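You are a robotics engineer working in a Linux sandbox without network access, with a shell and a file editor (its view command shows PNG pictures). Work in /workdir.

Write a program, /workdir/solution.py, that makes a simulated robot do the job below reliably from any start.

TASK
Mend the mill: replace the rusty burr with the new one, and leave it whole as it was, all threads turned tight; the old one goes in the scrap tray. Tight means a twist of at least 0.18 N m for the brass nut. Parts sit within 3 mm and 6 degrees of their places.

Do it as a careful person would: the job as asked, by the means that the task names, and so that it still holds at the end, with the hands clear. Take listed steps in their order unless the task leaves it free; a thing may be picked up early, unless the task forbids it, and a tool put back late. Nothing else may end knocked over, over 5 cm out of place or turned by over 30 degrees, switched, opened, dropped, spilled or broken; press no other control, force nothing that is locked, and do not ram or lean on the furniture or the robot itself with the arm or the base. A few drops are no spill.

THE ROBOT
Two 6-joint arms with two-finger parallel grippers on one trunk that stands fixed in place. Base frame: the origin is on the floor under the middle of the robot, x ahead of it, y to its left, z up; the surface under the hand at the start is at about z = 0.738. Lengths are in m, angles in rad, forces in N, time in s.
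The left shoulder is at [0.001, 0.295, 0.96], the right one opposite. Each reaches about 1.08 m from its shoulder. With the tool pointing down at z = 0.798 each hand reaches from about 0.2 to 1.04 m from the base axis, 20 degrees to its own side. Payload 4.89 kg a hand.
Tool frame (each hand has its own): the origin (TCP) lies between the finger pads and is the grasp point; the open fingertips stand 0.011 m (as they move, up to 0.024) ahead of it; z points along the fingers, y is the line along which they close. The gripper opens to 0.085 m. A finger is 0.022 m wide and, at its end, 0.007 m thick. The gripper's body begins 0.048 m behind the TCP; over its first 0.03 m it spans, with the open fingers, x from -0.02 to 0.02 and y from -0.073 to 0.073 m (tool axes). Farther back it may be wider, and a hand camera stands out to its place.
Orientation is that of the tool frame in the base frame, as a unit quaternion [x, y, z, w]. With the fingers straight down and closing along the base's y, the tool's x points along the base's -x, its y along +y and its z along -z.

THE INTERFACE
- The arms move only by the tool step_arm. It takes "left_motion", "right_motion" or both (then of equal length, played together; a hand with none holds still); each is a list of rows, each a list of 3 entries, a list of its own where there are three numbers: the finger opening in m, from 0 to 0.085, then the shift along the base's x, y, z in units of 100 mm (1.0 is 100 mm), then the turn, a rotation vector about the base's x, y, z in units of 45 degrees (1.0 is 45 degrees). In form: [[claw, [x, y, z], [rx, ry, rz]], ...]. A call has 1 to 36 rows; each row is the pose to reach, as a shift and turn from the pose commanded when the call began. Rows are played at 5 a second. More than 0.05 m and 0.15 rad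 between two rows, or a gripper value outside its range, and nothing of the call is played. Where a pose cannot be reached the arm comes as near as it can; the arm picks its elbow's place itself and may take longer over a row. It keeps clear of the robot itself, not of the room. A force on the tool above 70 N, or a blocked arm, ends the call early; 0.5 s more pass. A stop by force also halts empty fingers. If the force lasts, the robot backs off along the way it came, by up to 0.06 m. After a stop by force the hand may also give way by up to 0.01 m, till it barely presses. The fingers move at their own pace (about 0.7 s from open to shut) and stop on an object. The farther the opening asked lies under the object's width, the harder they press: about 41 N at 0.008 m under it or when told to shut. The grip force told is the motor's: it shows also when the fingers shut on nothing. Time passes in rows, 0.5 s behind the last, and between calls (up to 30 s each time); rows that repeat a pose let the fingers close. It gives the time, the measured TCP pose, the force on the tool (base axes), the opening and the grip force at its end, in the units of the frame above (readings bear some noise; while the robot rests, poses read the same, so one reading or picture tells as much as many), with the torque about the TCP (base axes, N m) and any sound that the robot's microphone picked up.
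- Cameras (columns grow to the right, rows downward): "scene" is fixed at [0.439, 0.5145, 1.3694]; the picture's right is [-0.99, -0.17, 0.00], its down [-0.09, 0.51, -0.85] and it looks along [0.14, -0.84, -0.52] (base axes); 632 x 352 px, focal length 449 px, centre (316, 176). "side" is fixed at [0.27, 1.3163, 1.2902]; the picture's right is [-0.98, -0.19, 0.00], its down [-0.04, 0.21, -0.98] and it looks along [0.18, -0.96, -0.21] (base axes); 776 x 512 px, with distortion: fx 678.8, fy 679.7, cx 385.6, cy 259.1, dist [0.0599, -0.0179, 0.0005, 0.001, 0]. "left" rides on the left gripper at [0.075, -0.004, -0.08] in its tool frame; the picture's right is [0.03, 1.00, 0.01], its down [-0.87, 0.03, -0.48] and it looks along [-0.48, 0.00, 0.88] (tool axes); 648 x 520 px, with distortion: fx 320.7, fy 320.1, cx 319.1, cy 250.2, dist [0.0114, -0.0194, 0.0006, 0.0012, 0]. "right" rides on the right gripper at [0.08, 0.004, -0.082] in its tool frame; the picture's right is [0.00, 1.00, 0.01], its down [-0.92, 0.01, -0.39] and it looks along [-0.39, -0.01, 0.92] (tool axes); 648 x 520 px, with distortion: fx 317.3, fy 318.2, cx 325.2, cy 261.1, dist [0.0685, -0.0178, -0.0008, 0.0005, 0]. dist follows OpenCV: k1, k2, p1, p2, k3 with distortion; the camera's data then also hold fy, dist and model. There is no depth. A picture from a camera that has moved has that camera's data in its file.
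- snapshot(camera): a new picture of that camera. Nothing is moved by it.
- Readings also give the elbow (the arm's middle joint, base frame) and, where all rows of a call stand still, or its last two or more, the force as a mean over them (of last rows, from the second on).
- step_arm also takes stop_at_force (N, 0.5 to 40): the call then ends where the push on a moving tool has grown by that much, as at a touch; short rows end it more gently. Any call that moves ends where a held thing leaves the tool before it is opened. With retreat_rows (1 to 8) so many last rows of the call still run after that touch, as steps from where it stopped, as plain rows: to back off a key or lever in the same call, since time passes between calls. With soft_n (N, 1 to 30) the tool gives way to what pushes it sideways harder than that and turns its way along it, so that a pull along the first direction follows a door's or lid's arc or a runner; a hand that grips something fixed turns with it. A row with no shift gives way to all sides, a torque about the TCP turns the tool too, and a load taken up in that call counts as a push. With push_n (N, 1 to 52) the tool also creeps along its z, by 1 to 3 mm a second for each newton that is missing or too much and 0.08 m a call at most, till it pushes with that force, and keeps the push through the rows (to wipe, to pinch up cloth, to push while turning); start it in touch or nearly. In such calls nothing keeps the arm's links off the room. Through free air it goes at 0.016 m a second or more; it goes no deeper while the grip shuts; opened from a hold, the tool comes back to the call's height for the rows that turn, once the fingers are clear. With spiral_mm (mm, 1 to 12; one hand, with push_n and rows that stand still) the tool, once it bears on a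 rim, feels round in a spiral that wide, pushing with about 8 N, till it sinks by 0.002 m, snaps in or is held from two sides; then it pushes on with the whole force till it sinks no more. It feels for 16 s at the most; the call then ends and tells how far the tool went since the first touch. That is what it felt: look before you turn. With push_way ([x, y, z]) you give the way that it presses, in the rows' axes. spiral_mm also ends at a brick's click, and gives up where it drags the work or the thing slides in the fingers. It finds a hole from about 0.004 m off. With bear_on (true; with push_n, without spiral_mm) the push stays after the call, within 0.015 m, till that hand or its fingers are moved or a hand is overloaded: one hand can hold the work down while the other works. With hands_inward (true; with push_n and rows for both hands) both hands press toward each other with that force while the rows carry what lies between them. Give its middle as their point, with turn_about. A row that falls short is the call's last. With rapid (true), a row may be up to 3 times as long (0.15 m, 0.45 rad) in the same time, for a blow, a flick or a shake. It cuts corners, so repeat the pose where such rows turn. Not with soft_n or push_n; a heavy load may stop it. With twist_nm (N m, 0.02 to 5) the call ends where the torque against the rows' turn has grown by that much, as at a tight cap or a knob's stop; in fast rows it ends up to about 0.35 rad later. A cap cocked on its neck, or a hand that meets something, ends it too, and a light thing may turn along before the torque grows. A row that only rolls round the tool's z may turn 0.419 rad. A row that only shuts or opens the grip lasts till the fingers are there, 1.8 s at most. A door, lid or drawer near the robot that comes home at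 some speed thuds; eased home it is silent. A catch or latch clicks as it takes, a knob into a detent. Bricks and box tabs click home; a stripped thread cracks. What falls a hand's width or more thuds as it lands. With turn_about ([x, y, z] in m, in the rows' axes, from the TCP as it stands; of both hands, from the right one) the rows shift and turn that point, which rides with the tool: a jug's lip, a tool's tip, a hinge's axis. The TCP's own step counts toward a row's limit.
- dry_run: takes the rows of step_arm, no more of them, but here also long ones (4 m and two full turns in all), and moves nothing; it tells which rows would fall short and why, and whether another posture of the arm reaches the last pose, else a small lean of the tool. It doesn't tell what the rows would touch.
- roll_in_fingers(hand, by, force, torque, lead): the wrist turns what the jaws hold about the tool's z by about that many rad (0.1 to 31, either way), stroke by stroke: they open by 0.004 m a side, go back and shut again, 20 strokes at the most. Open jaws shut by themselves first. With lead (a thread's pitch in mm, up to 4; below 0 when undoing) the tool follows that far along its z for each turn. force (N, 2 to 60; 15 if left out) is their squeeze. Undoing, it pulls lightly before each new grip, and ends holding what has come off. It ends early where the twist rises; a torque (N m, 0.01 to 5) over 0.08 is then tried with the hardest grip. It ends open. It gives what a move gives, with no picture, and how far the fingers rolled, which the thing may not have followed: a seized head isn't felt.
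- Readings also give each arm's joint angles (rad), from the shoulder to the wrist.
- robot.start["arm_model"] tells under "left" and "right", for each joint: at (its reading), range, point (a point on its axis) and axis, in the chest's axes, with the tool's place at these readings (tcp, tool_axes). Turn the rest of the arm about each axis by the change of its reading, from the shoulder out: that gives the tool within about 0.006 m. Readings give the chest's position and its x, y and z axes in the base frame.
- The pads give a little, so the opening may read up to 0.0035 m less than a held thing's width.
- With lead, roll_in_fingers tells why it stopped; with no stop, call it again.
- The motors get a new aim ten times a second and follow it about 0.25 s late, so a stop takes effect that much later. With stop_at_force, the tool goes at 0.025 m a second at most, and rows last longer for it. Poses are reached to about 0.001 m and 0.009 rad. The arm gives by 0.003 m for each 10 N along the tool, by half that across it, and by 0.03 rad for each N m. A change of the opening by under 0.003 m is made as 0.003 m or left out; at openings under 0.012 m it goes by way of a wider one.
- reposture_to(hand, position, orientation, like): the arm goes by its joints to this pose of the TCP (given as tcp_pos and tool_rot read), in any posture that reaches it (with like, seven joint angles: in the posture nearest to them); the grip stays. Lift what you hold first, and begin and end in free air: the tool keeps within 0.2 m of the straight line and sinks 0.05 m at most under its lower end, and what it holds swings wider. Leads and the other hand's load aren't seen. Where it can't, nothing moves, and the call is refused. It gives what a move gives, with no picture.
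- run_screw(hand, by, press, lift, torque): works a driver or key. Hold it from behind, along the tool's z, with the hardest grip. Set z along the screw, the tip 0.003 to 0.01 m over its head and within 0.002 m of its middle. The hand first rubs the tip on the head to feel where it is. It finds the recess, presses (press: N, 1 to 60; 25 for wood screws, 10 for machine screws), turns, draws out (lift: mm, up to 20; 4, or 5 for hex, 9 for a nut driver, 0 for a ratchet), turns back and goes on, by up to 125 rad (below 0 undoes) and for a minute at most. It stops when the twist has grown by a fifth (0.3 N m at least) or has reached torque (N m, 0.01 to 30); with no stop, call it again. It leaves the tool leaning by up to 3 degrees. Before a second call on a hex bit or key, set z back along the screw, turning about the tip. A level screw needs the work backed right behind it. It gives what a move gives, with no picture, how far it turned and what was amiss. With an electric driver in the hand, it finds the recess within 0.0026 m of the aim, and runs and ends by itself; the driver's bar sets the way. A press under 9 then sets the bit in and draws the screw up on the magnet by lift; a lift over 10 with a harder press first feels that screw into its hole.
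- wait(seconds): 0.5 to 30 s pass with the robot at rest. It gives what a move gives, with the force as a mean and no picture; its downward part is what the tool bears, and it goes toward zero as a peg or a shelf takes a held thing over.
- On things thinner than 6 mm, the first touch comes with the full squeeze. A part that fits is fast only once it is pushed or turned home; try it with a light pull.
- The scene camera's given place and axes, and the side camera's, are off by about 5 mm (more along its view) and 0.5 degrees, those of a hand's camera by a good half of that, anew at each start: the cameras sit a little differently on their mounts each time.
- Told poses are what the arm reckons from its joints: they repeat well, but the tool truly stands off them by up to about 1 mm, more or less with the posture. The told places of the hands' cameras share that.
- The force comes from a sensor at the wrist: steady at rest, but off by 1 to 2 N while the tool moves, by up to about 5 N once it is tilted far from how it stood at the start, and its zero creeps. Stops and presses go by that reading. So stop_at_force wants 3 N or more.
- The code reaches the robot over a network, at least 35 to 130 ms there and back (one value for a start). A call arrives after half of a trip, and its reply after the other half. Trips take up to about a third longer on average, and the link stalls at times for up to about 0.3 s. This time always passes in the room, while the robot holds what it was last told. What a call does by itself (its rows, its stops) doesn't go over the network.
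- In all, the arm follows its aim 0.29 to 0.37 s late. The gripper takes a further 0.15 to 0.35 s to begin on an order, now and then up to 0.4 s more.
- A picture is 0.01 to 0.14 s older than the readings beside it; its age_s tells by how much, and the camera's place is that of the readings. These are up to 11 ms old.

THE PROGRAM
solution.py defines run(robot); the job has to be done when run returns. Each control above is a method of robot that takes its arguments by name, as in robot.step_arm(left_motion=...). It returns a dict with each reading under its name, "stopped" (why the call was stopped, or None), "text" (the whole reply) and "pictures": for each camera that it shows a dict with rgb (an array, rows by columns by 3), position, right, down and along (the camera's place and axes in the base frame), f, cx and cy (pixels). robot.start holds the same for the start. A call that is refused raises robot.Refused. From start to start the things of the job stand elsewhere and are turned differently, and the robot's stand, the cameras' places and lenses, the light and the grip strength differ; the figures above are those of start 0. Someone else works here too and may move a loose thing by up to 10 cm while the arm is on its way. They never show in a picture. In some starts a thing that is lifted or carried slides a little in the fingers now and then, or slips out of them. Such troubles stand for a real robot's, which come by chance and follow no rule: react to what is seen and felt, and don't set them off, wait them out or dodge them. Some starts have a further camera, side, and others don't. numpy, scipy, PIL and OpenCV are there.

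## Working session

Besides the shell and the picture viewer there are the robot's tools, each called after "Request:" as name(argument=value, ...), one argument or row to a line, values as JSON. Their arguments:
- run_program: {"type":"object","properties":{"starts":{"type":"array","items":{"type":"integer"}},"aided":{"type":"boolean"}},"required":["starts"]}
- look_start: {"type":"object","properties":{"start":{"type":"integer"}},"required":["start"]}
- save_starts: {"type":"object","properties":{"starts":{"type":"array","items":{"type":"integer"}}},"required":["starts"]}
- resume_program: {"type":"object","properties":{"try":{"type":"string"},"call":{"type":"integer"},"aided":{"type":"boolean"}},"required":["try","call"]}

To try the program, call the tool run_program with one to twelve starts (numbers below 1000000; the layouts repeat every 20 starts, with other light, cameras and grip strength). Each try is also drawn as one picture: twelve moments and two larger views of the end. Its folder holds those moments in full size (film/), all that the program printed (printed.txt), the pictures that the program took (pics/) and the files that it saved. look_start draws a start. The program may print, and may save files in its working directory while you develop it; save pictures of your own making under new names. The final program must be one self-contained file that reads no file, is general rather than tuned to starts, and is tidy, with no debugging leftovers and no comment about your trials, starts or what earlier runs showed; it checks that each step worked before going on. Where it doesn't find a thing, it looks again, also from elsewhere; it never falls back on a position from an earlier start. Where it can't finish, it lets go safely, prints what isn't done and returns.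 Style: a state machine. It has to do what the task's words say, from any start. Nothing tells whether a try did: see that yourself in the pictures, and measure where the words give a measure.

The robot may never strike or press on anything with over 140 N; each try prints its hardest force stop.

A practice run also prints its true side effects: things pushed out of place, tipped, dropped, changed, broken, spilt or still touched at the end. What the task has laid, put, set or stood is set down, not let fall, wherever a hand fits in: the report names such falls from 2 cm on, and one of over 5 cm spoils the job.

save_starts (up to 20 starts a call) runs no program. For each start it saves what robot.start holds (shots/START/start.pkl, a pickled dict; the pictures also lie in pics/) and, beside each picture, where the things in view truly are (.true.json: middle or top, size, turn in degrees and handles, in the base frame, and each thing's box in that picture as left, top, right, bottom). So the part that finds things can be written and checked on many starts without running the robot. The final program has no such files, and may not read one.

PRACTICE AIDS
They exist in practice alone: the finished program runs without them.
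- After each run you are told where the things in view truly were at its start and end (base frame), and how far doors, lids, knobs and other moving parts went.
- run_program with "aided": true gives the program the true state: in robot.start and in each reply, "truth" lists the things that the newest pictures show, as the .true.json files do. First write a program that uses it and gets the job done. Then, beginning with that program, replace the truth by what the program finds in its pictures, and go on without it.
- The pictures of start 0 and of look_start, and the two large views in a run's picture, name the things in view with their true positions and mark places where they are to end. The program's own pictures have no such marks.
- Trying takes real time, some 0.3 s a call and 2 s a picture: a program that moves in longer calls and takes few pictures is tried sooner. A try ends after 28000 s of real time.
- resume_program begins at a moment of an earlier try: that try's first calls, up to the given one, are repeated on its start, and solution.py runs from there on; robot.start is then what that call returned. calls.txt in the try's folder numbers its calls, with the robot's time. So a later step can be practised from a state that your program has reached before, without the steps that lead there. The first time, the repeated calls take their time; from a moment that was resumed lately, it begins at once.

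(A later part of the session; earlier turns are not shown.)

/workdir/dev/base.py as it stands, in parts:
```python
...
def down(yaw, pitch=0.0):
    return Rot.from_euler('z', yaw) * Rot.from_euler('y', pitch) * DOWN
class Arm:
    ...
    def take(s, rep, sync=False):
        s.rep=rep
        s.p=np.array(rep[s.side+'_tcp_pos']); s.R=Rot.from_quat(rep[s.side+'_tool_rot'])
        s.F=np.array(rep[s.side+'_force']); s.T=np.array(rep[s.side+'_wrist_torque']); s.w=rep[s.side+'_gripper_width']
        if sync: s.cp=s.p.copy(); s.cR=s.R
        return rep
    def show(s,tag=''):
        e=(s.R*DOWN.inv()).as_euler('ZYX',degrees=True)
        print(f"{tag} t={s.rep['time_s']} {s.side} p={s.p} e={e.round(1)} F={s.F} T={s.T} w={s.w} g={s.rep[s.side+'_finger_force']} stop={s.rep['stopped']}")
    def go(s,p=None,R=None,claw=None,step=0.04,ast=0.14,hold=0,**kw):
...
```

View /workdir/v/a.png

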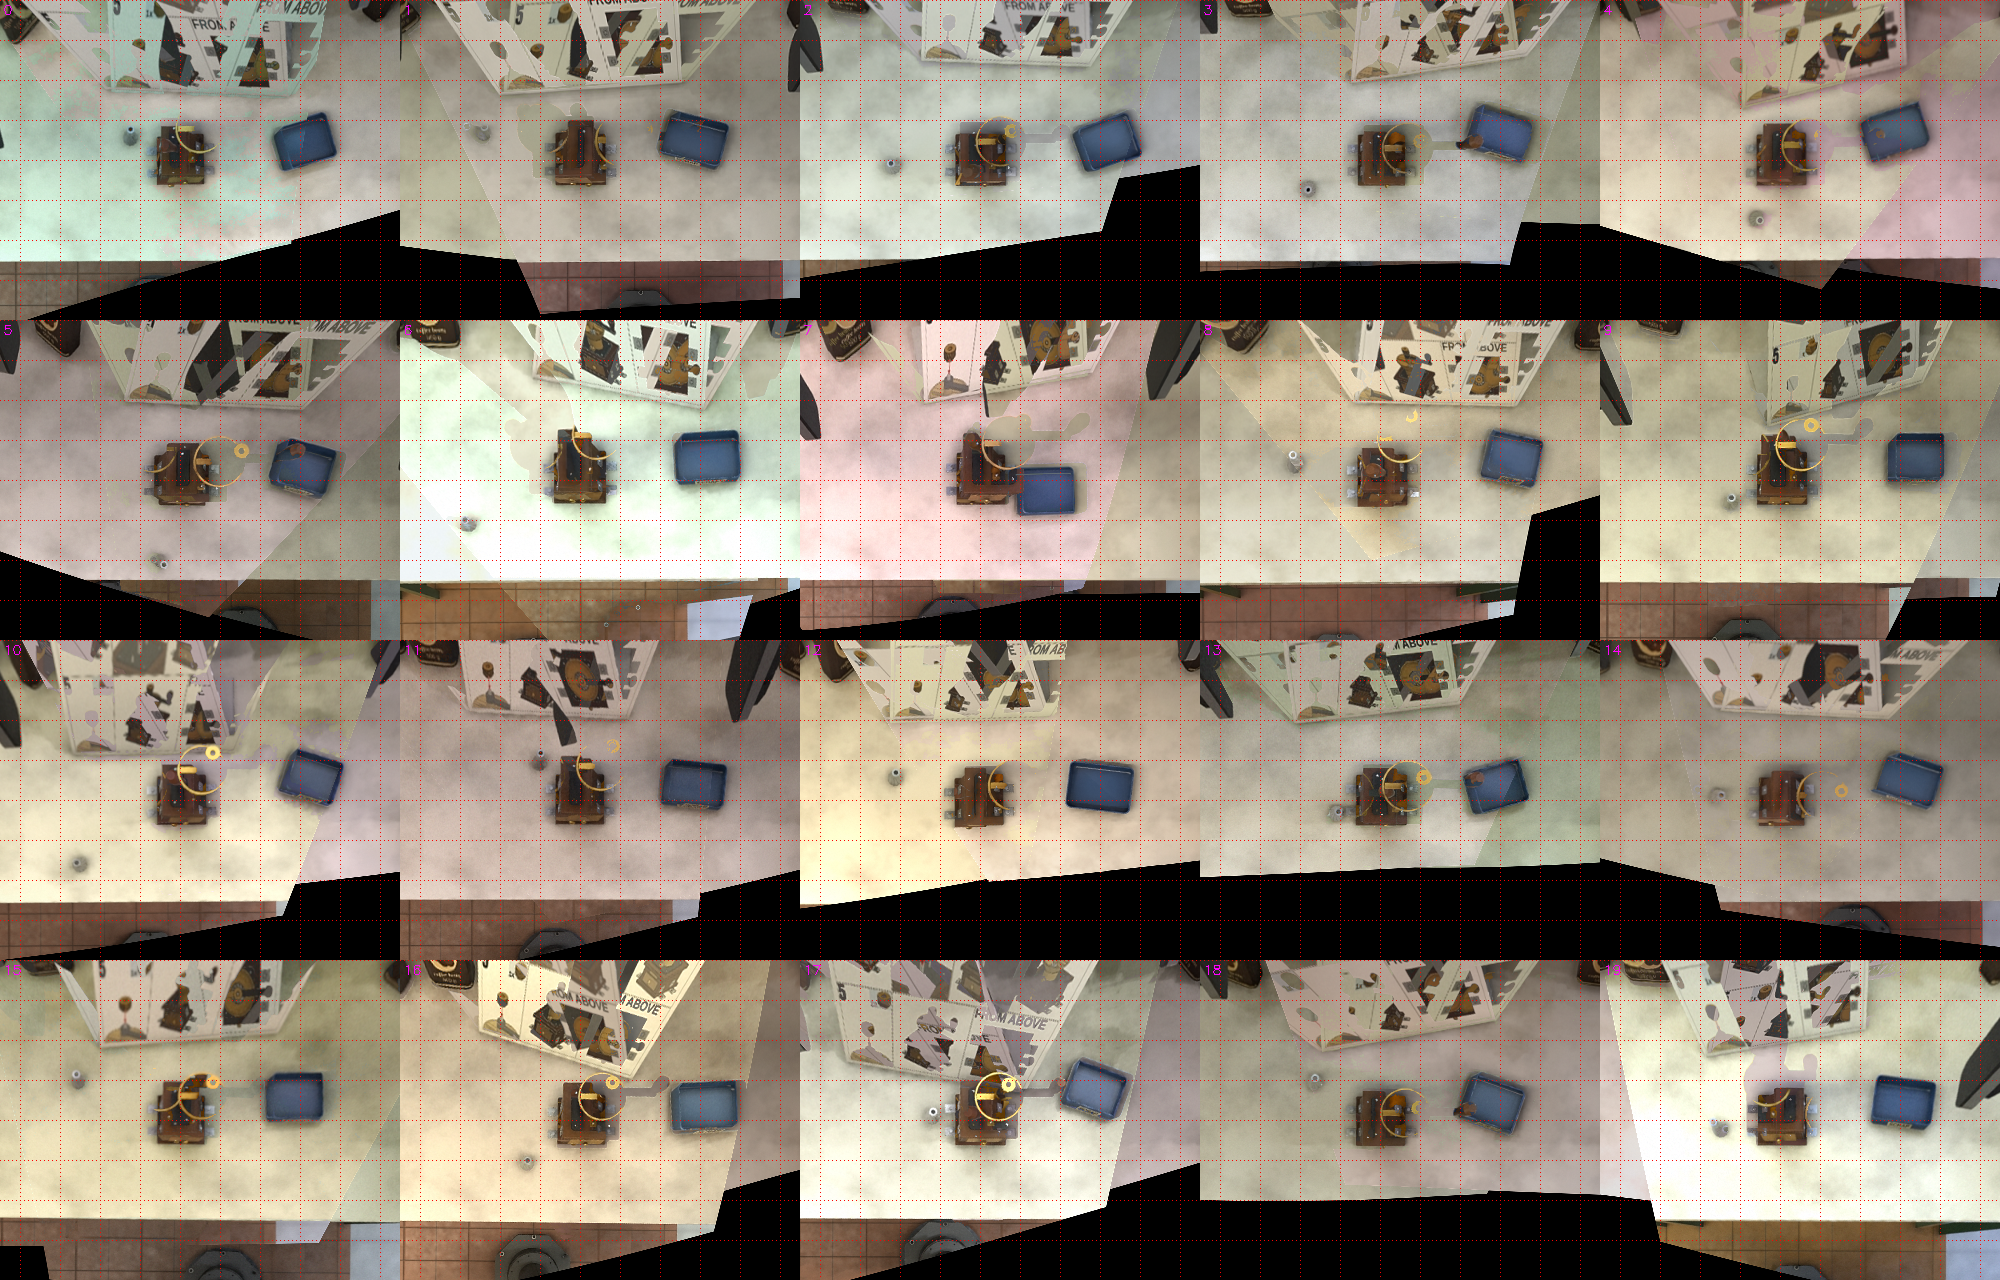

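View /workdir/v/b.png

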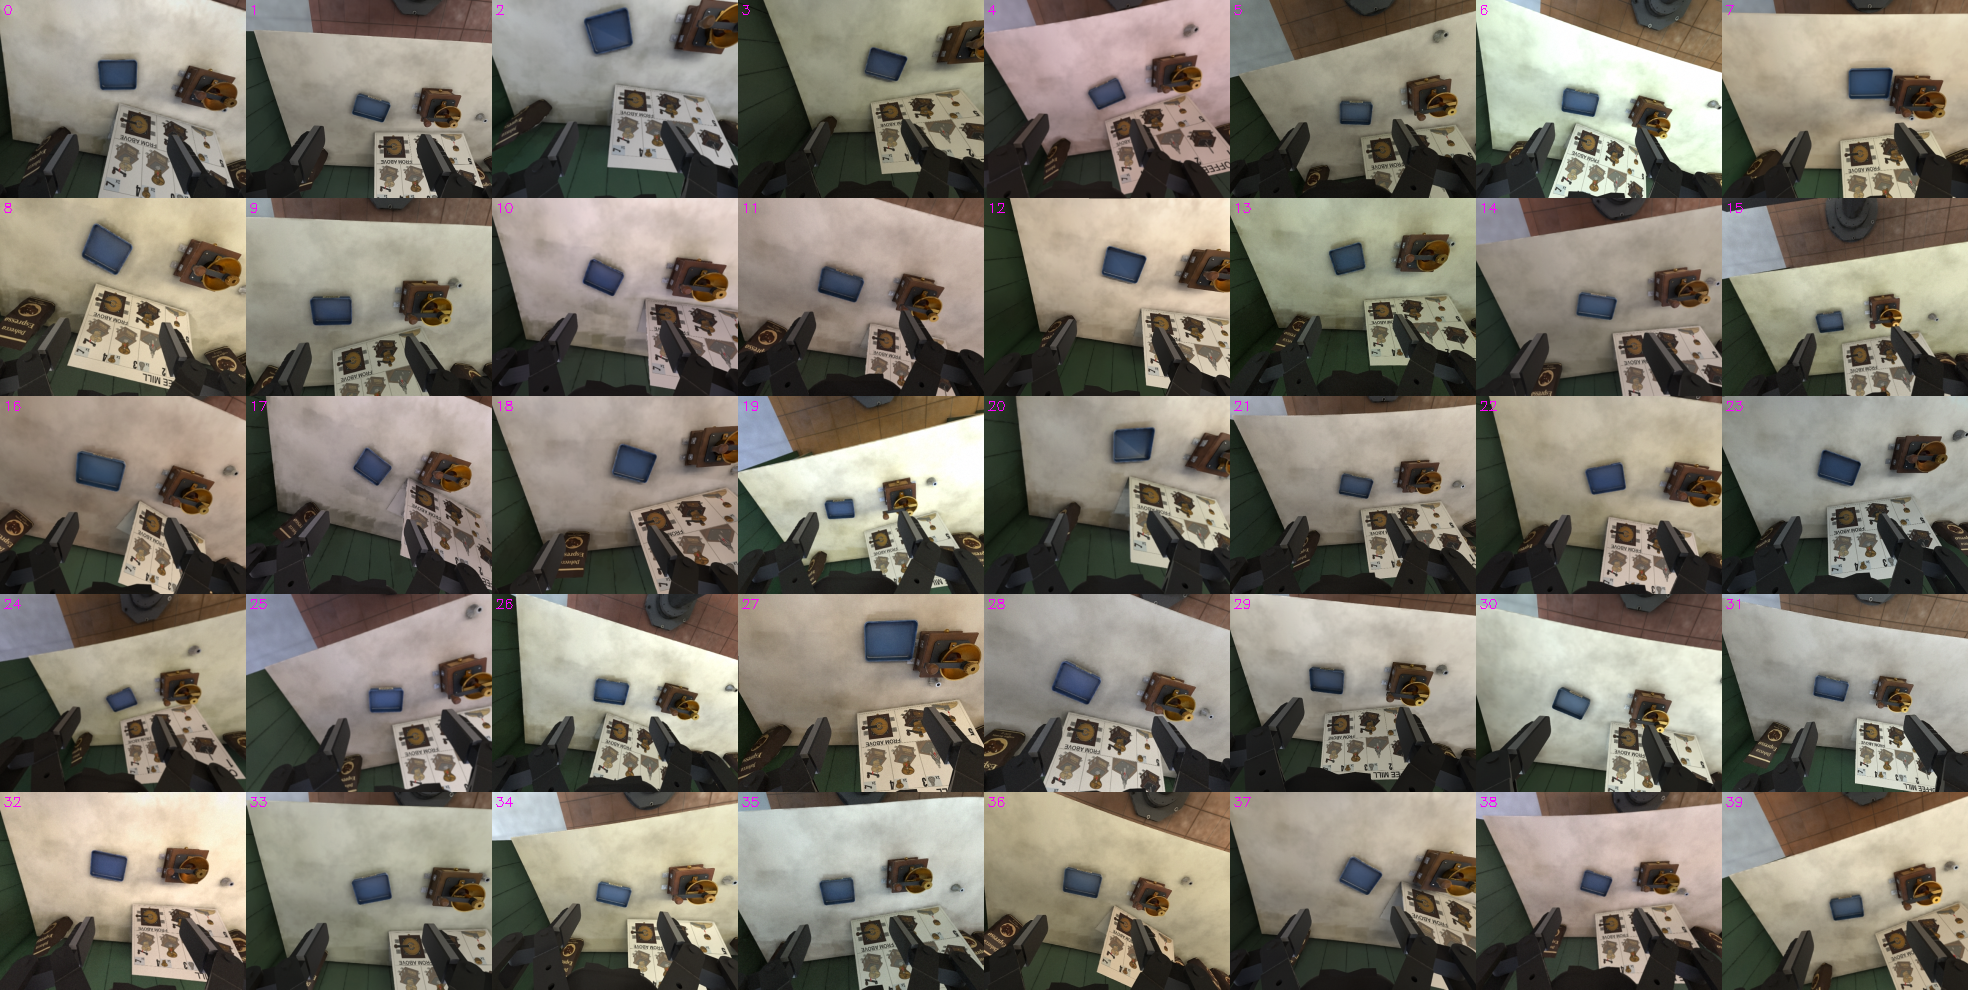

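```bash
cd /workdir && tail -3 runs/005_start0/calls.txt && cat > dev/e5.py <<'E'
def run(robot):
    L=Arm(robot,'left');A=Arm(robot,'right')
    def tr(*names):
        rep=robot.snapshot(camera='right')
        for t in rep['truth']:
            if t['name'] in names: print('    ',t['name'],t['centre'],t['yaw'],t['tilt'],t['foot_top_z'])
    c=np.array([0.5876,-0.1153]); yaw=np.radians(-15); table=0.738
    ex=np.array([np.cos(yaw),np.sin(yaw)]); ey=np.array([-ex[1],ex[0]])
    def P(xy,z): return np.array([xy[0],xy[1],z])
    def settle(p,R):
        A.go(p,R,step=0.02)
        for i in range(3):
            e=p-A.p; er=(R*A.R.inv())
            print('      settle',(e*1000).round(2),np.degrees(er.as_rotvec()).round(2))
            if np.linalg.norm(e[:2])<0.00015 and er.magnitude()<0.003: break
            A.go(A.cp+e,er*A.cR)
    b=np.array([0.679,-0.006])
    A.go(P(b,0.97),down(np.radians(7)),claw=0.04)
    A.go(P(b,0.83)); tr('new burr')
    settle(P(b,0.738+0.05),down(np.radians(7))); tr('new burr')
    A.go(claw=0.008,hold=3); A.show('grip'); tr('new burr')
    A.go(P(b,0.97)); A.go(P(c,0.97),down(yaw)); tr('new burr')
    def probe(dx,dy,da):
        q=c+dx*1e-3*ex+dy*1e-3*ey
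        settle(P(q,0.954),down(yaw+np.radians(da))); F0=A.F
        A.go(A.cp+[0,0,-0.024],step=0.001,stop_at_force=5)
        print('probe',dx,dy,da,'z',A.p[2],'xy',((A.p[:2]-c)@ex*1e3).round(2),((A.p[:2]-c)@ey*1e3).round(2),'dF',(A.F-F0).round(1),A.T,A.rep['stopped'] is not None); tr('new burr')
        A.go(P(A.cp,0.954),step=0.005)
    for a in [(0,0,0),(0,0,30),(0,0,15),(0,0,10),(0,0,5),(0,0,-10),(0.5,0,0),(-0.5,0,0),(0,0.5,0),(0,-0.5,0),(1,0,0),(-1,0,0),(0,1,0),(0,-1,0),(2,0,0),(-2,0,0),(0,2,0),(0,-2,0),(0,3,0),(0,-3,0)]: probe(*a)
E
cat dev/base.py dev/e5.py > solution.py
```

```text
110 363.4 s snapshot
111 365.4 s step_arm
112 367.3 s step_arm
```

Request:
resume_program(
  try="005_start0",
  call=112,
  aided=true,
)

```text
start 0: the program ran to its end; ended at 581 s after 153 calls; force stops 0; side effects: mill burr is still touched; picture: runs/007_start0/film.png
truly, at the start (base frame, m): new burr middle [0.679, -0.006, 0.756], turned 97.0 degrees; hopper middle [0.587, -0.115, 0.845], turned -105.0 degrees; iron crank middle [0.577, -0.157, 0.896], turned -105.0 degrees; brass nut middle [0.587, -0.115, 0.9], turned -105.0 degrees; rusty burr middle [0.587, -0.115, 0.83], turned -105.0 degrees; scrap tray top [0.544, -0.423, 0.742], turned -89.0 degrees; scrap tray middle [0.544, -0.423, 0.752], turned -89.0 degrees
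truly, at the end (base frame, m): new burr middle [0.586, -0.118, 0.921], turned 75.0 degrees; hopper middle [0.548, -0.26, 0.771], turned -105.0 degrees; iron crank middle [0.442, -0.152, 0.756], turned -105.0 degrees; brass nut middle [0.474, -0.033, 0.746], turned -105.0 degrees; rusty burr middle [0.544, -0.423, 0.76], turned -105.0 degrees; scrap tray top [0.544, -0.423, 0.742], turned -89.0 degrees; leaflet middle [0.832, -0.236, 0.88], turned -108.0 degrees; scrap tray middle [0.544, -0.423, 0.752], turned -89.0 degrees
52]
probe -1 0 0 z 0.9344 xy -0.02 -0.32 dF [ 0.5 -0.3  0. ] [-0.03 -0.08  0.02] True
     new burr [0.587, -0.116, 0.902] 75.0 0 [0.883, 0.92]
      settle [ 0.76 -0.33  0.1 ] [ 0.1  -0.13 -0.05]
      settle [-0.24 -0.43 -0.1 ] [-0.48 -0.17  0.06]
      settle [-0.44  0.47  0.3 ] [ 0.1  -0.13  0.06]
probe 0 1 0 z 0.9388 xy 0.24 0.27 dF [ 0.5 -0.4 -0.2] [-0.08 -0.05  0.02] True
     new burr [0.587, -0.115, 0.906] 75.0 0 [0.888, 0.924]
      settle [ 0.54 -1.17 -0.9 ] [-0.36 -0.07  0.06]
      settle [ 0.34 -0.17  0.7 ] [0.24 0.08 0.06]
      settle [0.14 0.93 0.1 ] [-0.26 -0.2  -0.05]
probe 0 -1 0 z 0.9308 xy 0.42 -0.41 dF [0.5 2.8 1.5] [ 0.04 -0.06  0.02] False
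     new burr [0.587, -0.116, 0.898] 75.0 0 [0.88, 0.916]
      settle [ 0.53 -0.02  0.  ] [-0.36 -0.07  0.06]
      settle [-0.47 -0.52 -0.7 ] [0.24 0.08 0.06]
      settle [ 0.83 -0.12  0.  ] [ 0.23 -0.03  0.06]
probe 2 0 0 z 0.9386 xy 1.31 0.14 dF [-0.7 -0.1 -0.9] [-0.14  0.06  0.02] True
     new burr [0.588, -0.116, 0.906] 75.0 1 [0.887, 0.924]
      settle [-1.03  0.12 -1.  ] [-0.36 -0.07 -0.05]
      settle [0.27 0.62 0.  ] [ 0.23 -0.03  0.06]
      settle [-0.43 -0.48  0.4 ] [ 0.23 -0.03  0.06]
probe -2 0 0 z 0.9492 xy -1.08 -0.6 dF [ 1.1 -0.3  2.4] [-0.12 -0.11  0.  ] True
     new burr [0.586, -0.115, 0.917] 75.0 0 [0.898, 0.935]
      settle [ 1.12 -0.27 -0.5 ] [ 0.23 -0.03 -0.52]
      settle [ 0.02 -0.17  0.3 ] [ 0.23 -0.03 -0.05]
      settle [-0.08 -0.07 -0.2 ] [-0.36 -0.07  0.06]
probe 0 2 0 z 0.9405 xy 0.31 1.53 dF [ 0.1 -0.7  1.6] [-0.08 -0.07  0.01] True
     new burr [0.587, -0.114, 0.908] 75.0 1 [0.889, 0.926]
      settle [ 0.68 -0.63  0.6 ] [-0.48 -0.17 -0.05]
      settle [-0.82 -0.13 -0.5 ] [0.   0.   0.06]
      settle [ 0.18 -0.03 -0.2 ] [0.   0.   0.06]
probe 0 -2 0 z 0.941 xy 0.39 -1.45 dF [ 0.4  0.4 -0.2] [-0.09 -0.02  0.01] True
     new burr [0.587, -0.117, 0.908] 75.0 0 [0.89, 0.927]
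      settle [0.78 0.7  0.2 ] [ 0.33 -0.16  0.06]
      settle [-0.12 -0.6  -0.1 ] [ 0.33 -0.16  0.06]
      settle [-0.22  0.2  -0.3 ] [-0.31  0.27  0.06]
probe 0 3 0 z 0.9499 xy 0.33 2.26 dF [ 0.2 -2.2  0.9] [-0.16 -0.05  0.01] True
     new burr [0.588, -0.113, 0.917] 75.0 1 [0.899, 0.935]
      settle [ 0.42 -0.9   0.1 ] [-0.14 -0.21 -0.05]
      settle [ 0.02  0.3  -0.1 ] [-0.18  0.37  0.06]
      settle [-0.08  0.2   0.2 ] [ 0.34 -0.04  0.06]
probe 0 -3 0 z 0.9508 xy 0.07 -2.98 dF [-0.4  0.   1.6] [-0.09 -0.02  0.01] True
     new burr [0.586, -0.118, 0.918] 75.0 1 [0.9, 0.936]
```

```bash
cd /workdir && R=$(ls -d runs/* | tail -1); head -40 $R/printed.txt; tail -n +41 $R/printed.txt | grep -v settle
```

```text
     new burr [0.679, -0.006, 0.756] 97.0 0 [0.738, 0.774]
      settle [ 0.1 -0.3  0.2] [-0.34 -0.14  0.12]
      settle [0.4 0.1 0.3] [0.08 0.58 0.  ]
      settle [0.3 0.6 0.3] [0.23 0.01 0.12]
     new burr [0.679, -0.006, 0.756] 97.0 0 [0.738, 0.774]
grip t=377.0 right p=[ 0.6795 -0.0053  0.7884] e=[7.3 0.3 0.1] F=[-0.4  1.   0. ] T=[-0.11 -0.08  0.01] w=0.0187 g=38.9 stop=None
     new burr [0.679, -0.005, 0.756] 97.0 0 [0.738, 0.774]
     new burr [0.587, -0.115, 0.936] 75.0 1 [0.918, 0.955]
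      settle [ 0.1 -0.4  0.5] [-0.05  0.47  0.06]
      settle [-0.3  0.6  0.1] [-0.01 -0.11  0.06]
      settle [ 0.  -0.4 -0.4] [ 0.11 -0.01  0.06]
probe 0 0 0 z 0.9323 xy 0.22 -0.04 dF [ 0.7 -0.1 -0.3] [-0.05 -0.07  0.  ] True
     new burr [0.587, -0.116, 0.9] 75.0 0 [0.881, 0.918]
      settle [0.6 0.4 0.1] [ 0.11  0.01 -0.06]
      settle [-0.4 -0.8 -0.2] [ 0.11  0.01 -0.06]
      settle [0.8 0.7 0.3] [-0.34 -0.04  0.05]
probe 0 0 30 z 0.9396 xy 0.12 -0.07 dF [-0.3  0.2  2.4] [-0.1  -0.05  0.01] True
     new burr [0.587, -0.116, 0.907] 105.0 1 [0.889, 0.925]
      settle [-0.2  0.1  0.4] [ 0.   -0.11 -0.11]
      settle [-0.3 -0.4 -0.6] [ 0.   -0.11 -0.11]
      settle [-0.3 -0.3 -0.2] [ 0.   -0.11 -0.11]
probe 0 0 15 z 0.9395 xy 0.03 -0.1 dF [0.2 0.1 2.9] [-0.1  -0.06  0.02] True
     new burr [0.587, -0.115, 0.907] 90.0 1 [0.888, 0.925]
      settle [0.8 0.2 0.4] [0.01 0.23 0.04]
      settle [-0.2  0.2 -0.2] [0.01 0.23 0.04]
      settle [-0.4 -0.5 -0.4] [-0.47 -0.32  0.04]
probe 0 0 10 z 0.9394 xy -0.26 -0.17 dF [-0.4  0.4  2.3] [ 0.01 -0.05  0.01] True
     new burr [0.587, -0.115, 0.907] 85.0 1 [0.888, 0.925]
      settle [-0.3  0.2  0.6] [ 0.32 -0.26  0.1 ]
      settle [-0.3  0.3  0. ] [ 0.33 -0.14  0.21]
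      settle [ 1.  -0.4 -0.8] [-0.21  0.25 -0.24]
probe 0 0 5 z 0.9297 xy 0.3 -0.33 dF [0.4 0.  1.5] [-0.08 -0.02  0.  ] False
     new burr [0.587, -0.116, 0.897] 80.0 1 [0.879, 0.915]
      settle [-0.7  0.4 -0.2] [ 0.31 -0.19  0.18]
      settle [ 0.5 -0.5  0.4] [ 0.31 -0.19  0.18]
      settle [ 0.6  0.4 -0.1] [-0.29  0.3  -0.29]
probe 0 0 -10 z 0.9392 xy 0.49 -0.28 dF [-0.1 -0.4  2.3] [-0.11 -0.04  0.02] True
     new burr [0.587, -0.115, 0.907] 65.0 0 [0.888, 0.925]
      settle [ 0.08 -0.63  0.2 ] [ 0.21 -0.14 -0.07]
      settle [ 0.18  0.37 -0.5 ] [ 0.16  0.33 -0.07]
probe 0.5 0 0 z 0.9296 xy 0.27 -0.24 dF [-0.2  0.2 -0.2] [-0.03 -0.07  0.01] False
     new burr [0.587, -0.116, 0.897] 75.0 1 [0.878, 0.915]
probe -0.5 0 0 z 0.939 xy -0.31 -0.39 dF [ 0.5  0.6 -0.3] [-0.08 -0.06  0.02] True
     new burr [0.587, -0.116, 0.906] 75.0 1 [0.888, 0.925]
probe 0 0.5 0 z 0.9393 xy 0.28 0.49 dF [-0.5 -0.1  0.7] [-0.09 -0.05  0.01] True
     new burr [0.587, -0.115, 0.907] 75.0 0 [0.888, 0.925]
probe 0 -0.5 0 z 0.9298 xy 0.53 -0.06 dF [ 0.1 -0.1  0.5] [-0.01 -0.02  0.  ] False
     new burr [0.587, -0.116, 0.897] 74.0 0 [0.879, 0.915]
probe 1 0 0 z 0.9294 xy 0.63 -0.04 dF [0.2 0.1 0.4] [-0.09  0.    0.01] False
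     new burr [0.588, -0.115, 0.897] 75.0 0 [0.879, 0.915]
probe -1 0 0 z 0.9344 xy -0.02 -0.32 dF [ 0.5 -0.3  0. ] [-0.03 -0.08  0.02] True
     new burr [0.587, -0.116, 0.902] 75.0 0 [0.883, 0.92]
probe 0 1 0 z 0.9388 xy 0.24 0.27 dF [ 0.5 -0.4 -0.2] [-0.08 -0.05  0.02] True
     new burr [0.587, -0.115, 0.906] 75.0 0 [0.888, 0.924]
probe 0 -1 0 z 0.9308 xy 0.42 -0.41 dF [0.5 2.8 1.5] [ 0.04 -0.06  0.02] False
     new burr [0.587, -0.116, 0.898] 75.0 0 [0.88, 0.916]
probe 2 0 0 z 0.9386 xy 1.31 0.14 dF [-0.7 -0.1 -0.9] [-0.14  0.06  0.02] True
     new burr [0.588, -0.116, 0.906] 75.0 1 [0.887, 0.924]
probe -2 0 0 z 0.9492 xy -1.08 -0.6 dF [ 1.1 -0.3  2.4] [-0.12 -0.11  0.  ] True
     new burr [0.586, -0.115, 0.917] 75.0 0 [0.898, 0.935]
probe 0 2 0 z 0.9405 xy 0.31 1.53 dF [ 0.1 -0.7  1.6] [-0.08 -0.07  0.01] True
     new burr [0.587, -0.114, 0.908] 75.0 1 [0.889, 0.926]
probe 0 -2 0 z 0.941 xy 0.39 -1.45 dF [ 0.4  0.4 -0.2] [-0.09 -0.02  0.01] True
     new burr [0.587, -0.117, 0.908] 75.0 0 [0.89, 0.927]
probe 0 3 0 z 0.9499 xy 0.33 2.26 dF [ 0.2 -2.2  0.9] [-0.16 -0.05  0.01] True
     new burr [0.588, -0.113, 0.917] 75.0 1 [0.899, 0.935]
probe 0 -3 0 z 0.9508 xy 0.07 -2.98 dF [-0.4  0.   1.6] [-0.09 -0.02  0.01] True
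     new burr [0.586, -0.118, 0.918] 75.0 1 [0.9, 0.936]
```

```bash
cd /workdir && cat > dev/e6.py <<'E'
np.set_printoptions(suppress=True,linewidth=200)
def run(robot):
    A=Arm(robot,'right')
    def err(t):
        print(t,((A.p-A.cp)*1000).round(1),np.degrees((A.R*A.cR.inv()).as_rotvec()).round(2),A.rep['right_joint angles'],A.F)
    A.go([0.55,-0.25,1.0]);err('go')
    for i in range(8): A.go(A.cp+[0.0002,0,0]);err('x+.2')
    for i in range(5): A.go(A.cp+[-0.0002,0,0]);err('x-.2')
    for i in range(3): A.go();err('still')
    for i in range(2): A.take(robot.wait(seconds=2));err('wait')
    for i in range(6): A.go(R=Rot.from_rotvec([0.002,0,0])*A.cR);err('rx')
    for st in (0.001,0.004,0.02):
      for h in (0,4):
        for i in range(2):
            A.go(A.cp+[0,0,0.02],step=st,hold=h);err(f'up {st} {h}')
            A.go(A.cp+[0,0,-0.02],step=st,hold=h);err(f'dn {st} {h}')
    for i in range(6): A.go(A.cp+[0,0,-0.002],step=0.001);err('dn2')
E
cat dev/base.py dev/e6.py > solution.py
```

```text
(no output)
```

Request:
run_program(
  starts=[0],
  aided=true,
)

```text
start 0: the program ran to its end; ended at 111 s after 55 calls; force stops 0; side effects: none; picture: runs/008_start0/film.png
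truly, at the start (base frame, m): new burr middle [0.679, -0.006, 0.756], turned 97.0 degrees; hopper middle [0.587, -0.115, 0.845], turned -105.0 degrees; iron crank middle [0.577, -0.157, 0.896], turned -105.0 degrees; brass nut middle [0.587, -0.115, 0.9], turned -105.0 degrees; rusty burr middle [0.587, -0.115, 0.83], turned -105.0 degrees; scrap tray top [0.544, -0.423, 0.742], turned -89.0 degrees; scrap tray middle [0.544, -0.423, 0.752], turned -89.0 degrees
truly, at the end (base frame, m): new burr middle [0.679, -0.006, 0.756], turned 97.0 degrees; hopper middle [0.587, -0.115, 0.845], turned -105.0 degrees; iron crank middle [0.577, -0.157, 0.896], turned -105.0 degrees; brass nut middle [0.587, -0.115, 0.9], turned -105.0 degrees; rusty burr middle [0.587, -0.115, 0.83], turned -105.0 degrees; scrap tray top [0.544, -0.423, 0.742], turned -89.0 degrees; scrap tray middle [0.544, -0.423, 0.752], turned -89.0 degrees; leaflet middle [0.832, -0.236, 0.88], turned -108.0 degrees
.3]
dn 0.001 4 [0.1 0.  0.4] [-0.23 -0.    0.  ] [0.068, 0.082, 0.0, 1.857, 1.941, 1.562, 0.068] [-0.3  0.  -0.3]
up 0.004 0 [ 0.1  0.1 -0.2] [-0.23  0.11  0.  ] [0.068, 0.066, 0.0, 1.822, 1.89, 1.562, 0.068] [-0.1  0.1 -0.2]
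dn 0.004 0 [0.3 0.3 0.1] [-0.23  0.11  0.  ] [0.068, 0.084, 0.0, 1.857, 1.941, 1.562, 0.068] [-0.1  0.4  0.3]
up 0.004 0 [ 0.1  0.1 -0.4] [-0.23  0.11  0.  ] [0.068, 0.066, 0.0, 1.822, 1.89, 1.562, 0.07] [ 0.1  0.  -0.2]
dn 0.004 0 [-0.2  0.2  0. ] [-0.23  0.11  0.  ] [0.068, 0.082, 0.0, 1.859, 1.943, 1.562, 0.07] [0.  0.1 0.3]
up 0.004 4 [-0.4  0.5  0. ] [-0.23  0.11  0.  ] [0.068, 0.066, 0.0, 1.822, 1.89, 1.562, 0.07] [-0.1  0.1 -0.1]
dn 0.004 4 [ 0.   0.3 -0.1] [-0.23  0.11  0.  ] [0.068, 0.082, 0.0, 1.857, 1.943, 1.562, 0.07] [-0.5  0.4  0.5]
up 0.004 4 [-0.1  0.1 -0.3] [-0.23  0.11  0.  ] [0.068, 0.066, 0.0, 1.822, 1.89, 1.562, 0.068] [-0.2  0.1 -0.4]
dn 0.004 4 [0.  0.  0.1] [-0.23 -0.    0.  ] [0.068, 0.082, 0.0, 1.859, 1.943, 1.562, 0.068] [-0.2  0.3  0.2]
up 0.02 0 [0.  0.  0.1] [-0.23  0.11  0.  ] [0.068, 0.066, 0.0, 1.822, 1.89, 1.562, 0.068] [-0.5  0.1 -0.2]
dn 0.02 0 [-0.2  0.   0.5] [-0.23  0.11  0.  ] [0.068, 0.082, 0.0, 1.857, 1.941, 1.562, 0.068] [0.  0.5 0.1]
up 0.02 0 [-0.2  0.  -0.2] [-0.23 -0.    0.  ] [0.068, 0.066, 0.0, 1.822, 1.89, 1.562, 0.068] [-0.6  0.2 -0.1]
dn 0.02 0 [-0.2  0.  -0.2] [-0.23  0.11  0.  ] [0.068, 0.082, 0.0, 1.857, 1.941, 1.562, 0.068] [-0.2  0.2  0.5]
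up 0.02 4 [-0.3  0.2 -0.3] [-0.23  0.11  0.  ] [0.068, 0.066, 0.0, 1.824, 1.89, 1.562, 0.068] [-0.3  0.3  0.1]
dn 0.02 4 [-0.3  0.2  0. ] [-0.23 -0.    0.  ] [0.068, 0.082, 0.0, 1.859, 1.943, 1.562, 0.068] [0.2 0.2 0.3]
up 0.02 4 [-0.1  0.2  0.1] [-0.23  0.11  0.  ] [0.068, 0.066, 0.0, 1.822, 1.89, 1.562, 0.068] [ 0.   0.  -0.2]
dn 0.02 4 [-0.4  0.2 -0.1] [-0.23 -0.    0.  ] [0.068, 0.082, 0.0, 1.859, 1.943, 1.562, 0.068] [0.  0.  0.5]
dn2 [-0.3  0.1  0.2] [-0.23  0.11  0.  ] [0.068, 0.084, 0.0, 1.862, 1.946, 1.562, 0.068] [0.4 0.2 0.7]
dn2 [-0.3  0.4  0.4] [-0.23  0.11  0.  ] [0.068, 0.086, 0.0, 1.866, 1.951, 1.562, 0.07] [0.2 0.  0.6]
dn2 [-0.4  0.3  0.3] [-0.23  0.11  0.  ] [0.068, 0.087, 0.0, 1.869, 1.957, 1.562, 0.07] [0.2 0.3 0.5]
dn2 [-0.3  0.5  0.3] [-0.23  0.11  0.  ] [0.068, 0.089, 0.0, 1.871, 1.962, 1.562, 0.07] [-0.3  0.3  0.4]
dn2 [-0.4  0.5  0.3] [-0.23  0.11  0.  ] [0.068, 0.091, 0.0, 1.874, 1.967, 1.562, 0.07] [0.  0.2 0.4]
dn2 [-0.3  0.1  0.5] [-0.23  0.11  0.  ] [0.068, 0.093, 0.0, 1.878, 1.972, 1.562, 0.07] [ 0.   0.4 -0.1]
```

```bash
cd /workdir && R=$(ls -d runs/* | tail -1); head -32 $R/printed.txt
```

```text
go [-0.3  0.   0.1] [-0.11 -0.   -0.  ] [0.073, 0.082, 0.0, 1.857, 1.941, 1.573, 0.073] [-0.1 -0.3  0.3]
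x+.2 [-0.5 -0.2  0.2] [0. 0. 0.] [0.072, 0.082, 0.0, 1.859, 1.943, 1.571, 0.072] [ 0.  -0.3  0.3]
x+.2 [-0.7 -0.2  0.2] [0. 0. 0.] [0.072, 0.082, 0.0, 1.859, 1.943, 1.571, 0.072] [-0.4 -0.5  0.4]
x+.2 [0.1 0.  0.1] [0. 0. 0.] [0.072, 0.084, 0.0, 1.857, 1.943, 1.571, 0.073] [-0.4 -0.1  0.2]
x+.2 [0.  0.  0.2] [0. 0. 0.] [0.072, 0.084, 0.0, 1.857, 1.943, 1.571, 0.073] [-0.1 -0.2  0.4]
x+.2 [-0.2  0.   0.2] [0. 0. 0.] [0.072, 0.084, 0.0, 1.857, 1.943, 1.571, 0.073] [-0.4 -0.4  0.1]
x+.2 [-0.4  0.   0.2] [0. 0. 0.] [0.072, 0.084, 0.0, 1.857, 1.943, 1.571, 0.073] [-0.2 -0.4  0.3]
x+.2 [-0.6  0.   0.2] [0. 0. 0.] [0.072, 0.084, 0.0, 1.857, 1.943, 1.571, 0.073] [-0.3 -0.4  0.2]
x+.2 [0.1 0.2 0. ] [0. 0. 0.] [0.073, 0.086, 0.0, 1.854, 1.943, 1.571, 0.073] [-0.3 -0.2  0.2]
x-.2 [0.3 0.1 0.1] [0. 0. 0.] [0.072, 0.086, 0.0, 1.854, 1.943, 1.571, 0.073] [-0.2 -0.2  0.4]
x-.2 [-0.4 -0.1  0.2] [0. 0. 0.] [0.072, 0.084, 0.0, 1.857, 1.943, 1.571, 0.073] [-0.1  0.1  0.2]
x-.2 [-0.2 -0.1  0.1] [0. 0. 0.] [0.072, 0.084, 0.0, 1.857, 1.943, 1.571, 0.073] [-0.2  0.  -0.1]
x-.2 [ 0.  -0.1  0.1] [0. 0. 0.] [0.072, 0.084, 0.0, 1.857, 1.943, 1.571, 0.073] [-0.1  0.  -0.1]
x-.2 [ 0.2 -0.1  0.1] [0. 0. 0.] [0.072, 0.084, 0.0, 1.857, 1.943, 1.571, 0.073] [-0.1 -0.1  0.1]
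still [ 0.2 -0.1  0.1] [0. 0. 0.] [0.072, 0.084, 0.0, 1.857, 1.943, 1.571, 0.073] [-0.3 -0.2  0.1]
still [ 0.2 -0.1  0.1] [0. 0. 0.] [0.072, 0.084, 0.0, 1.857, 1.943, 1.571, 0.073] [-0.2  0.   0.1]
still [ 0.2 -0.1  0.1] [0. 0. 0.] [0.072, 0.084, 0.0, 1.857, 1.943, 1.571, 0.073] [-0.3  0.   0.1]
wait [ 0.2 -0.1  0.1] [0. 0. 0.] [0.072, 0.084, 0.0, 1.857, 1.943, 1.571, 0.073] [-0.1  0.1 -0.1]
wait [ 0.2 -0.1  0.1] [0. 0. 0.] [0.072, 0.084, 0.0, 1.857, 1.943, 1.571, 0.073] [-0.2  0.  -0.2]
rx [ 0.2 -0.1  0.1] [-0.11  0.    0.  ] [0.072, 0.084, 0.0, 1.857, 1.943, 1.571, 0.073] [-0.1 -0.1  0. ]
rx [ 0.2 -0.1  0.1] [-0.23  0.    0.  ] [0.072, 0.084, 0.0, 1.857, 1.943, 1.571, 0.073] [ 0.   0.1 -0.3]
rx [ 0.2 -0.1  0.1] [-0.34  0.    0.  ] [0.072, 0.084, 0.0, 1.857, 1.943, 1.571, 0.073] [-0.1 -0.1 -0.2]
rx [ 0.2 -0.2  0.1] [-0. -0.  0.] [0.068, 0.084, 0.0, 1.857, 1.941, 1.562, 0.068] [ 0.  -0.1 -0.1]
rx [ 0.2 -0.2  0.1] [-0.11 -0.    0.  ] [0.068, 0.084, 0.0, 1.857, 1.941, 1.562, 0.068] [ 0.  -0.1 -0.3]
rx [ 0.2 -0.2  0.1] [-0.23 -0.    0.  ] [0.068, 0.084, 0.0, 1.857, 1.941, 1.562, 0.068] [-0.1 -0.2 -0.2]
up 0.001 0 [ 0.   0.1 -0.2] [-0.23  0.11  0.  ] [0.068, 0.066, 0.0, 1.822, 1.89, 1.562, 0.068] [-0.2  0.1 -0.2]
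dn 0.001 0 [ 0.4  0.3 -0.1] [-0.23  0.11  0.  ] [0.068, 0.084, 0.0, 1.857, 1.943, 1.562, 0.068] [0.  0.  0.4]
up 0.001 0 [-0.4  0.2  0.4] [-0.23  0.11  0.  ] [0.068, 0.066, 0.0, 1.82, 1.888, 1.562, 0.07] [-0.3  0.  -0.4]
dn 0.001 0 [ 0.1 -0.1 -0.2] [-0.23  0.11  0.  ] [0.068, 0.084, 0.0, 1.857, 1.943, 1.562, 0.068] [ 0.1 -0.1  0.1]
up 0.001 4 [-0.2  0.2  0.3] [-0.23  0.11  0.  ] [0.068, 0.066, 0.0, 1.82, 1.888, 1.562, 0.068] [-0.1 -0.1 -0.3]
dn 0.001 4 [0.3 0.3 0.5] [-0.23 -0.    0.  ] [0.068, 0.082, 0.0, 1.857, 1.941, 1.562, 0.07] [-0.2  0.5  0.1]
up 0.001 4 [-0.3  0.1  0.1] [-0.23 -0.    0.  ] [0.068, 0.066, 0.0, 1.82, 1.888, 1.562, 0.068] [ 0.   0.1 -0.3]
```

```bash
cd /workdir && grep -n snapshot runs/007_start0/calls.txt | sed -n 36,42p; cat > dev/e7.py <<'E'
np.set_printoptions(suppress=True,linewidth=200)
def run(robot):
    A=Arm(robot,'right'); A.claw=0.008
    def tr(*names):
        rep=robot.snapshot(camera='right')
        for t in rep['truth']:
            if t['name'] in names: print('    ',t['name'],t['centre'],t['yaw'],t['tilt'],t['foot_top_z'])
    c=np.array([0.5878,-0.1155]); yaw=np.radians(-15); table=0.738
    ex=np.array([np.cos(yaw),np.sin(yaw)]); ey=np.array([-ex[1],ex[0]])
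    def P(xy,z): return np.array([xy[0],xy[1],z])
    def extra(rep): return {k:v for k,v in rep.items() if not k.startswith(('left','right','chest','text','truth','pict'))}
    def probe(dx,dy,da,mode):
        q=c+dx*1e-3*ex+dy*1e-3*ey
        A.go(P(q,0.954),down(yaw+np.radians(da))); F0=A.F
        A.go(P(q,0.940),step=0.002)
        if mode==0:
            rep=robot.step_arm(right_motion=[[A.claw,[0,0,0],[0,0,0]]]*3,push_n=6,spiral_mm=2)
        else:
            rows=[[A.claw,[0.015*(i/36)**.5*np.cos(i*.8),0.015*(i/36)**.5*np.sin(i*.8),0],[0,0,0]] for i in range(35)]+[[A.claw,[0,0,0],[0,0,0]]]
            rep=robot.step_arm(right_motion=rows,push_n=mode)
        A.take(rep,True)
        print('probe',dx,dy,da,mode,'z',A.p[2],'xy',((A.p[:2]-c)@ex*1e3).round(2),((A.p[:2]-c)@ey*1e3).round(2),'dF',(A.F-F0).round(1),F0,extra(rep)); tr('new burr')
        A.go(P(A.cp,0.954),step=0.005)
    for m in (0,3):
      for a in [(0,0,0),(1.2,0,0),(0,-1.2,0),(-1,0.7,3),(0,0,20)]: probe(*a,m)
E
cat dev/base.py dev/e7.py > solution.py
```

```text
115:115 370.5 s snapshot
120:120 374.8 s snapshot
122:122 377.1 s snapshot
125:125 380.5 s snapshot
131:131 390.3 s snapshot
138:138 401.3 s snapshot
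145:145 411.1 s snapshot
```

Request:
resume_program(
  try="007_start0",
  call=124,
  aided=true,
)

```text
start 0: the program ran to its end; ended at 550 s after 50 calls; force stops 0; side effects: mill burr is still touched; picture: runs/009_start0/film.png
truly, at the start (base frame, m): new burr middle [0.679, -0.006, 0.756], turned 97.0 degrees; hopper middle [0.587, -0.115, 0.845], turned -105.0 degrees; iron crank middle [0.577, -0.157, 0.896], turned -105.0 degrees; brass nut middle [0.587, -0.115, 0.9], turned -105.0 degrees; rusty burr middle [0.587, -0.115, 0.83], turned -105.0 degrees; scrap tray top [0.544, -0.423, 0.742], turned -89.0 degrees; scrap tray middle [0.544, -0.423, 0.752], turned -89.0 degrees
truly, at the end (base frame, m): new burr middle [0.586, -0.116, 0.92], turned 95.0 degrees; hopper middle [0.548, -0.26, 0.771], turned -105.0 degrees; iron crank middle [0.442, -0.152, 0.756], turned -105.0 degrees; brass nut middle [0.474, -0.033, 0.746], turned -105.0 degrees; rusty burr middle [0.544, -0.423, 0.76], turned -105.0 degrees; scrap tray top [0.544, -0.423, 0.742], turned -89.0 degrees; leaflet middle [0.832, -0.236, 0.88], turned -108.0 degrees; scrap tray middle [0.544, -0.423, 0.752], turned -89.0 degrees
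probe 0 0 0 0 z 0.8631 xy 0.75 0.3 dF [-2.7 -2.6 -0.6] [-0.3  0.3 -1.5] {'stopped': None, 'time_s': 408.6, 'the right tool went since the first touch': [0.0007, 0.0001, 0.0007]}
     new burr [0.588, -0.115, 0.83] 75.0 0 [0.812, 0.849]
probe 1.2 0 0 0 z 0.8625 xy 0.29 0.08 dF [-1.3 -0.3  4.8] [-0.2  0.6 -2. ] {'stopped': None, 'time_s': 425.5, 'the right tool went since the first touch': [-0.0007, -0.0002, -0.077]}
     new burr [0.587, -0.116, 0.83] 75.0 1 [0.812, 0.848]
probe 0 -1.2 0 0 z 0.8831 xy 0.35 1.02 dF [-2.2  2.1  5.9] [-0.3  0.3 -2.1] {'stopped': None, 'time_s': 442.1, 'the right tool went since the first touch': [0.0002, 0.0016, -0.0565]}
     new burr [0.587, -0.116, 0.85] 75.0 1 [0.832, 0.869]
probe -1 0.7 3 0 z 0.8926 xy 1.38 0.27 dF [3.  0.3 0.9] [-0.1  0.2 -1.9] {'stopped': None, 'time_s': 457.8, 'the right tool went since the first touch': [0.0013, -0.0003, -0.0464]}
     new burr [0.587, -0.116, 0.86] 78.0 0 [0.842, 0.878]
probe 0 0 20 0 z 0.9392 xy -0.63 0.04 dF [-0.9 -1.1  8.1] [-0.1  0.6 -2. ] {'stopped': None, 'time_s': 482.4, 'the right tool went since the first touch': [0.0004, 0.0001, 0.0]}
     new burr [0.587, -0.116, 0.907] 94.0 2 [0.888, 0.925]
probe 0 0 0 3 z 0.9167 xy 0.14 0.24 dF [0.7 0.  0.7] [-0.1  0.2 -2. ] {'stopped': None, 'time_s': 495.6}
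     new burr [0.587, -0.115, 0.884] 76.0 1 [0.866, 0.903]
probe 1.2 0 0 3 z 0.9311 xy 0.61 -0.35 dF [-0.9  1.7  0.6] [-0.5  0.5 -2.1] {'stopped': None, 'time_s': 509.3}
     new burr [0.588, -0.116, 0.899] 75.0 1 [0.88, 0.917]
probe 0 -1.2 0 3 z 0.9381 xy 0.68 -0.23 dF [2.2 3.2 1.7] [-0.3  0.3 -2.4] {'stopped': None, 'time_s': 522.5}
     new burr [0.587, -0.116, 0.905] 75.0 1 [0.887, 0.924]
probe -1 0.7 3 3 z 0.9388 xy -0.53 0.06 dF [ 3.  -0.2  4.2] [-0.3  0.6 -2. ] {'stopped': None, 'time_s': 535.5}
     new burr [0.587, -0.115, 0.906] 78.0 1 [0.888, 0.925]
probe 0 0 20 3 z 0.9396 xy -0.43 -0.32 dF [ 2.7 -0.3  4.7] [-0.5  0.6 -2.2] {'stopped': None, 'time_s': 549.0}
     new burr [0.587, -0.116, 0.907] 95.0 2 [0.888, 0.925]
```

```bash
cd /workdir && R=$(ls -d runs/* | tail -1); head -6 $R/printed.txt
```

```text
probe 0 0 0 0 z 0.8631 xy 0.75 0.3 dF [-2.7 -2.6 -0.6] [-0.3  0.3 -1.5] {'stopped': None, 'time_s': 408.6, 'the right tool went since the first touch': [0.0007, 0.0001, 0.0007]}
     new burr [0.588, -0.115, 0.83] 75.0 0 [0.812, 0.849]
probe 1.2 0 0 0 z 0.8625 xy 0.29 0.08 dF [-1.3 -0.3  4.8] [-0.2  0.6 -2. ] {'stopped': None, 'time_s': 425.5, 'the right tool went since the first touch': [-0.0007, -0.0002, -0.077]}
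     new burr [0.587, -0.116, 0.83] 75.0 1 [0.812, 0.848]
probe 0 -1.2 0 0 z 0.8831 xy 0.35 1.02 dF [-2.2  2.1  5.9] [-0.3  0.3 -2.1] {'stopped': None, 'time_s': 442.1, 'the right tool went since the first touch': [0.0002, 0.0016, -0.0565]}
     new burr [0.587, -0.116, 0.85] 75.0 1 [0.832, 0.869]
```

```bash
cd /workdir && cat > dev/e8.py <<'E'
np.set_printoptions(suppress=True,linewidth=200)
def run(robot):
    A=Arm(robot,'right'); A.claw=0.008
    def tr(*names):
        rep=robot.snapshot(camera='right')
        for t in rep['truth']:
            if t['name'] in names: print('    ',t['name'],t['centre'],t['yaw'],t['tilt'],t['foot_top_z'])
    c=np.array([0.5878,-0.1155]); yaw=np.radians(-15); table=0.738
    ex=np.array([np.cos(yaw),np.sin(yaw)]); ey=np.array([-ex[1],ex[0]])
    def P(xy,z): return np.array([xy[0],xy[1],z])
    def extra(rep): return {k:v for k,v in rep.items() if not k.startswith(('left','right','chest','text','truth','pict'))}
    def spiral(n=6):
        rep=robot.step_arm(right_motion=[[A.claw,[0,0,0],[0,0,0]]]*3,push_n=n,spiral_mm=2); A.take(rep,True); A.show('spiral'); print(extra(rep))
    A.go(P(c,0.954),down(yaw)); A.go(P(c,0.941),step=0.002); spiral()
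    A.go(claw=0.035,hold=2); A.go(P(c,0.99),step=0.02); tr('new burr')
    Y=yaw+np.pi/2
    def pick(xy,z,name):
        A.go(P(xy,1.0),down(Y),claw=0.04); A.go(P(xy,z+0.05)); tr(); A.go(P(xy,z),step=0.01); tr()
        A.go(claw=0.008,hold=3); A.show('grip'); tr(name); A.go(P(xy,0.99)); A.go(P(c,0.99)); tr(name)
    def probe(name,z0,z1,dx,dy,da):
        q=c+dx*1e-3*ex+dy*1e-3*ey
        A.go(P(q,z0+0.002),down(Y+np.radians(da)),step=0.01); A.go(P(q,z0)); F0=A.F
        A.go(P(q,z1),step=0.0015,stop_at_force=8)
        print('probe',dx,dy,da,'z',A.p[2],'xy',((A.p[:2]-c)@ex*1e3).round(2),((A.p[:2]-c)@ey*1e3).round(2),'dF',(A.F-F0).round(1),A.rep['stopped'] is not None); tr(name)
        A.go(P(A.cp,z0),step=0.005)
    pick([0.548,-0.26],0.804-0.018+0.024,'hopper')   # seated: 0.884
    probe('hopper',0.975,0.884,0,0,5)
    A.go(P(c,0.94),down(Y),step=0.005); spiral(); tr('hopper')
    for da in (5,2,-2,1,-1,0): probe('hopper',0.901,0.883,0,0,da)
    spiral(); A.go(claw=0.035,hold=2); A.go(P(c,0.99),step=0.02); tr('hopper')
    pick([0.4532,-0.1107],0.738+0.002+0.024,'iron crank')  # seated .904
    probe('iron crank',0.93,0.903,0,0,0)
    A.go(P(c,0.92),down(Y),step=0.002); spiral(); tr('iron crank');A.go(claw=0.035,hold=2); A.go(P(c,0.99),step=0.02); tr('iron crank')
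    pick([0.4743,-0.033],0.738+0.003+0.024,'brass nut')  # seated .918
    for a in [(0,0),(1,0),(-1,0),(0,1),(0,-1),(2,0),(-2,0),(0,2),(0,-2),(3,0)]: probe('brass nut',0.932,0.92,*a,0)
    A.go(P(c,0.932),down(Y))
E
cat dev/base.py dev/e8.py > solution.py
```

```text
(no output)
```

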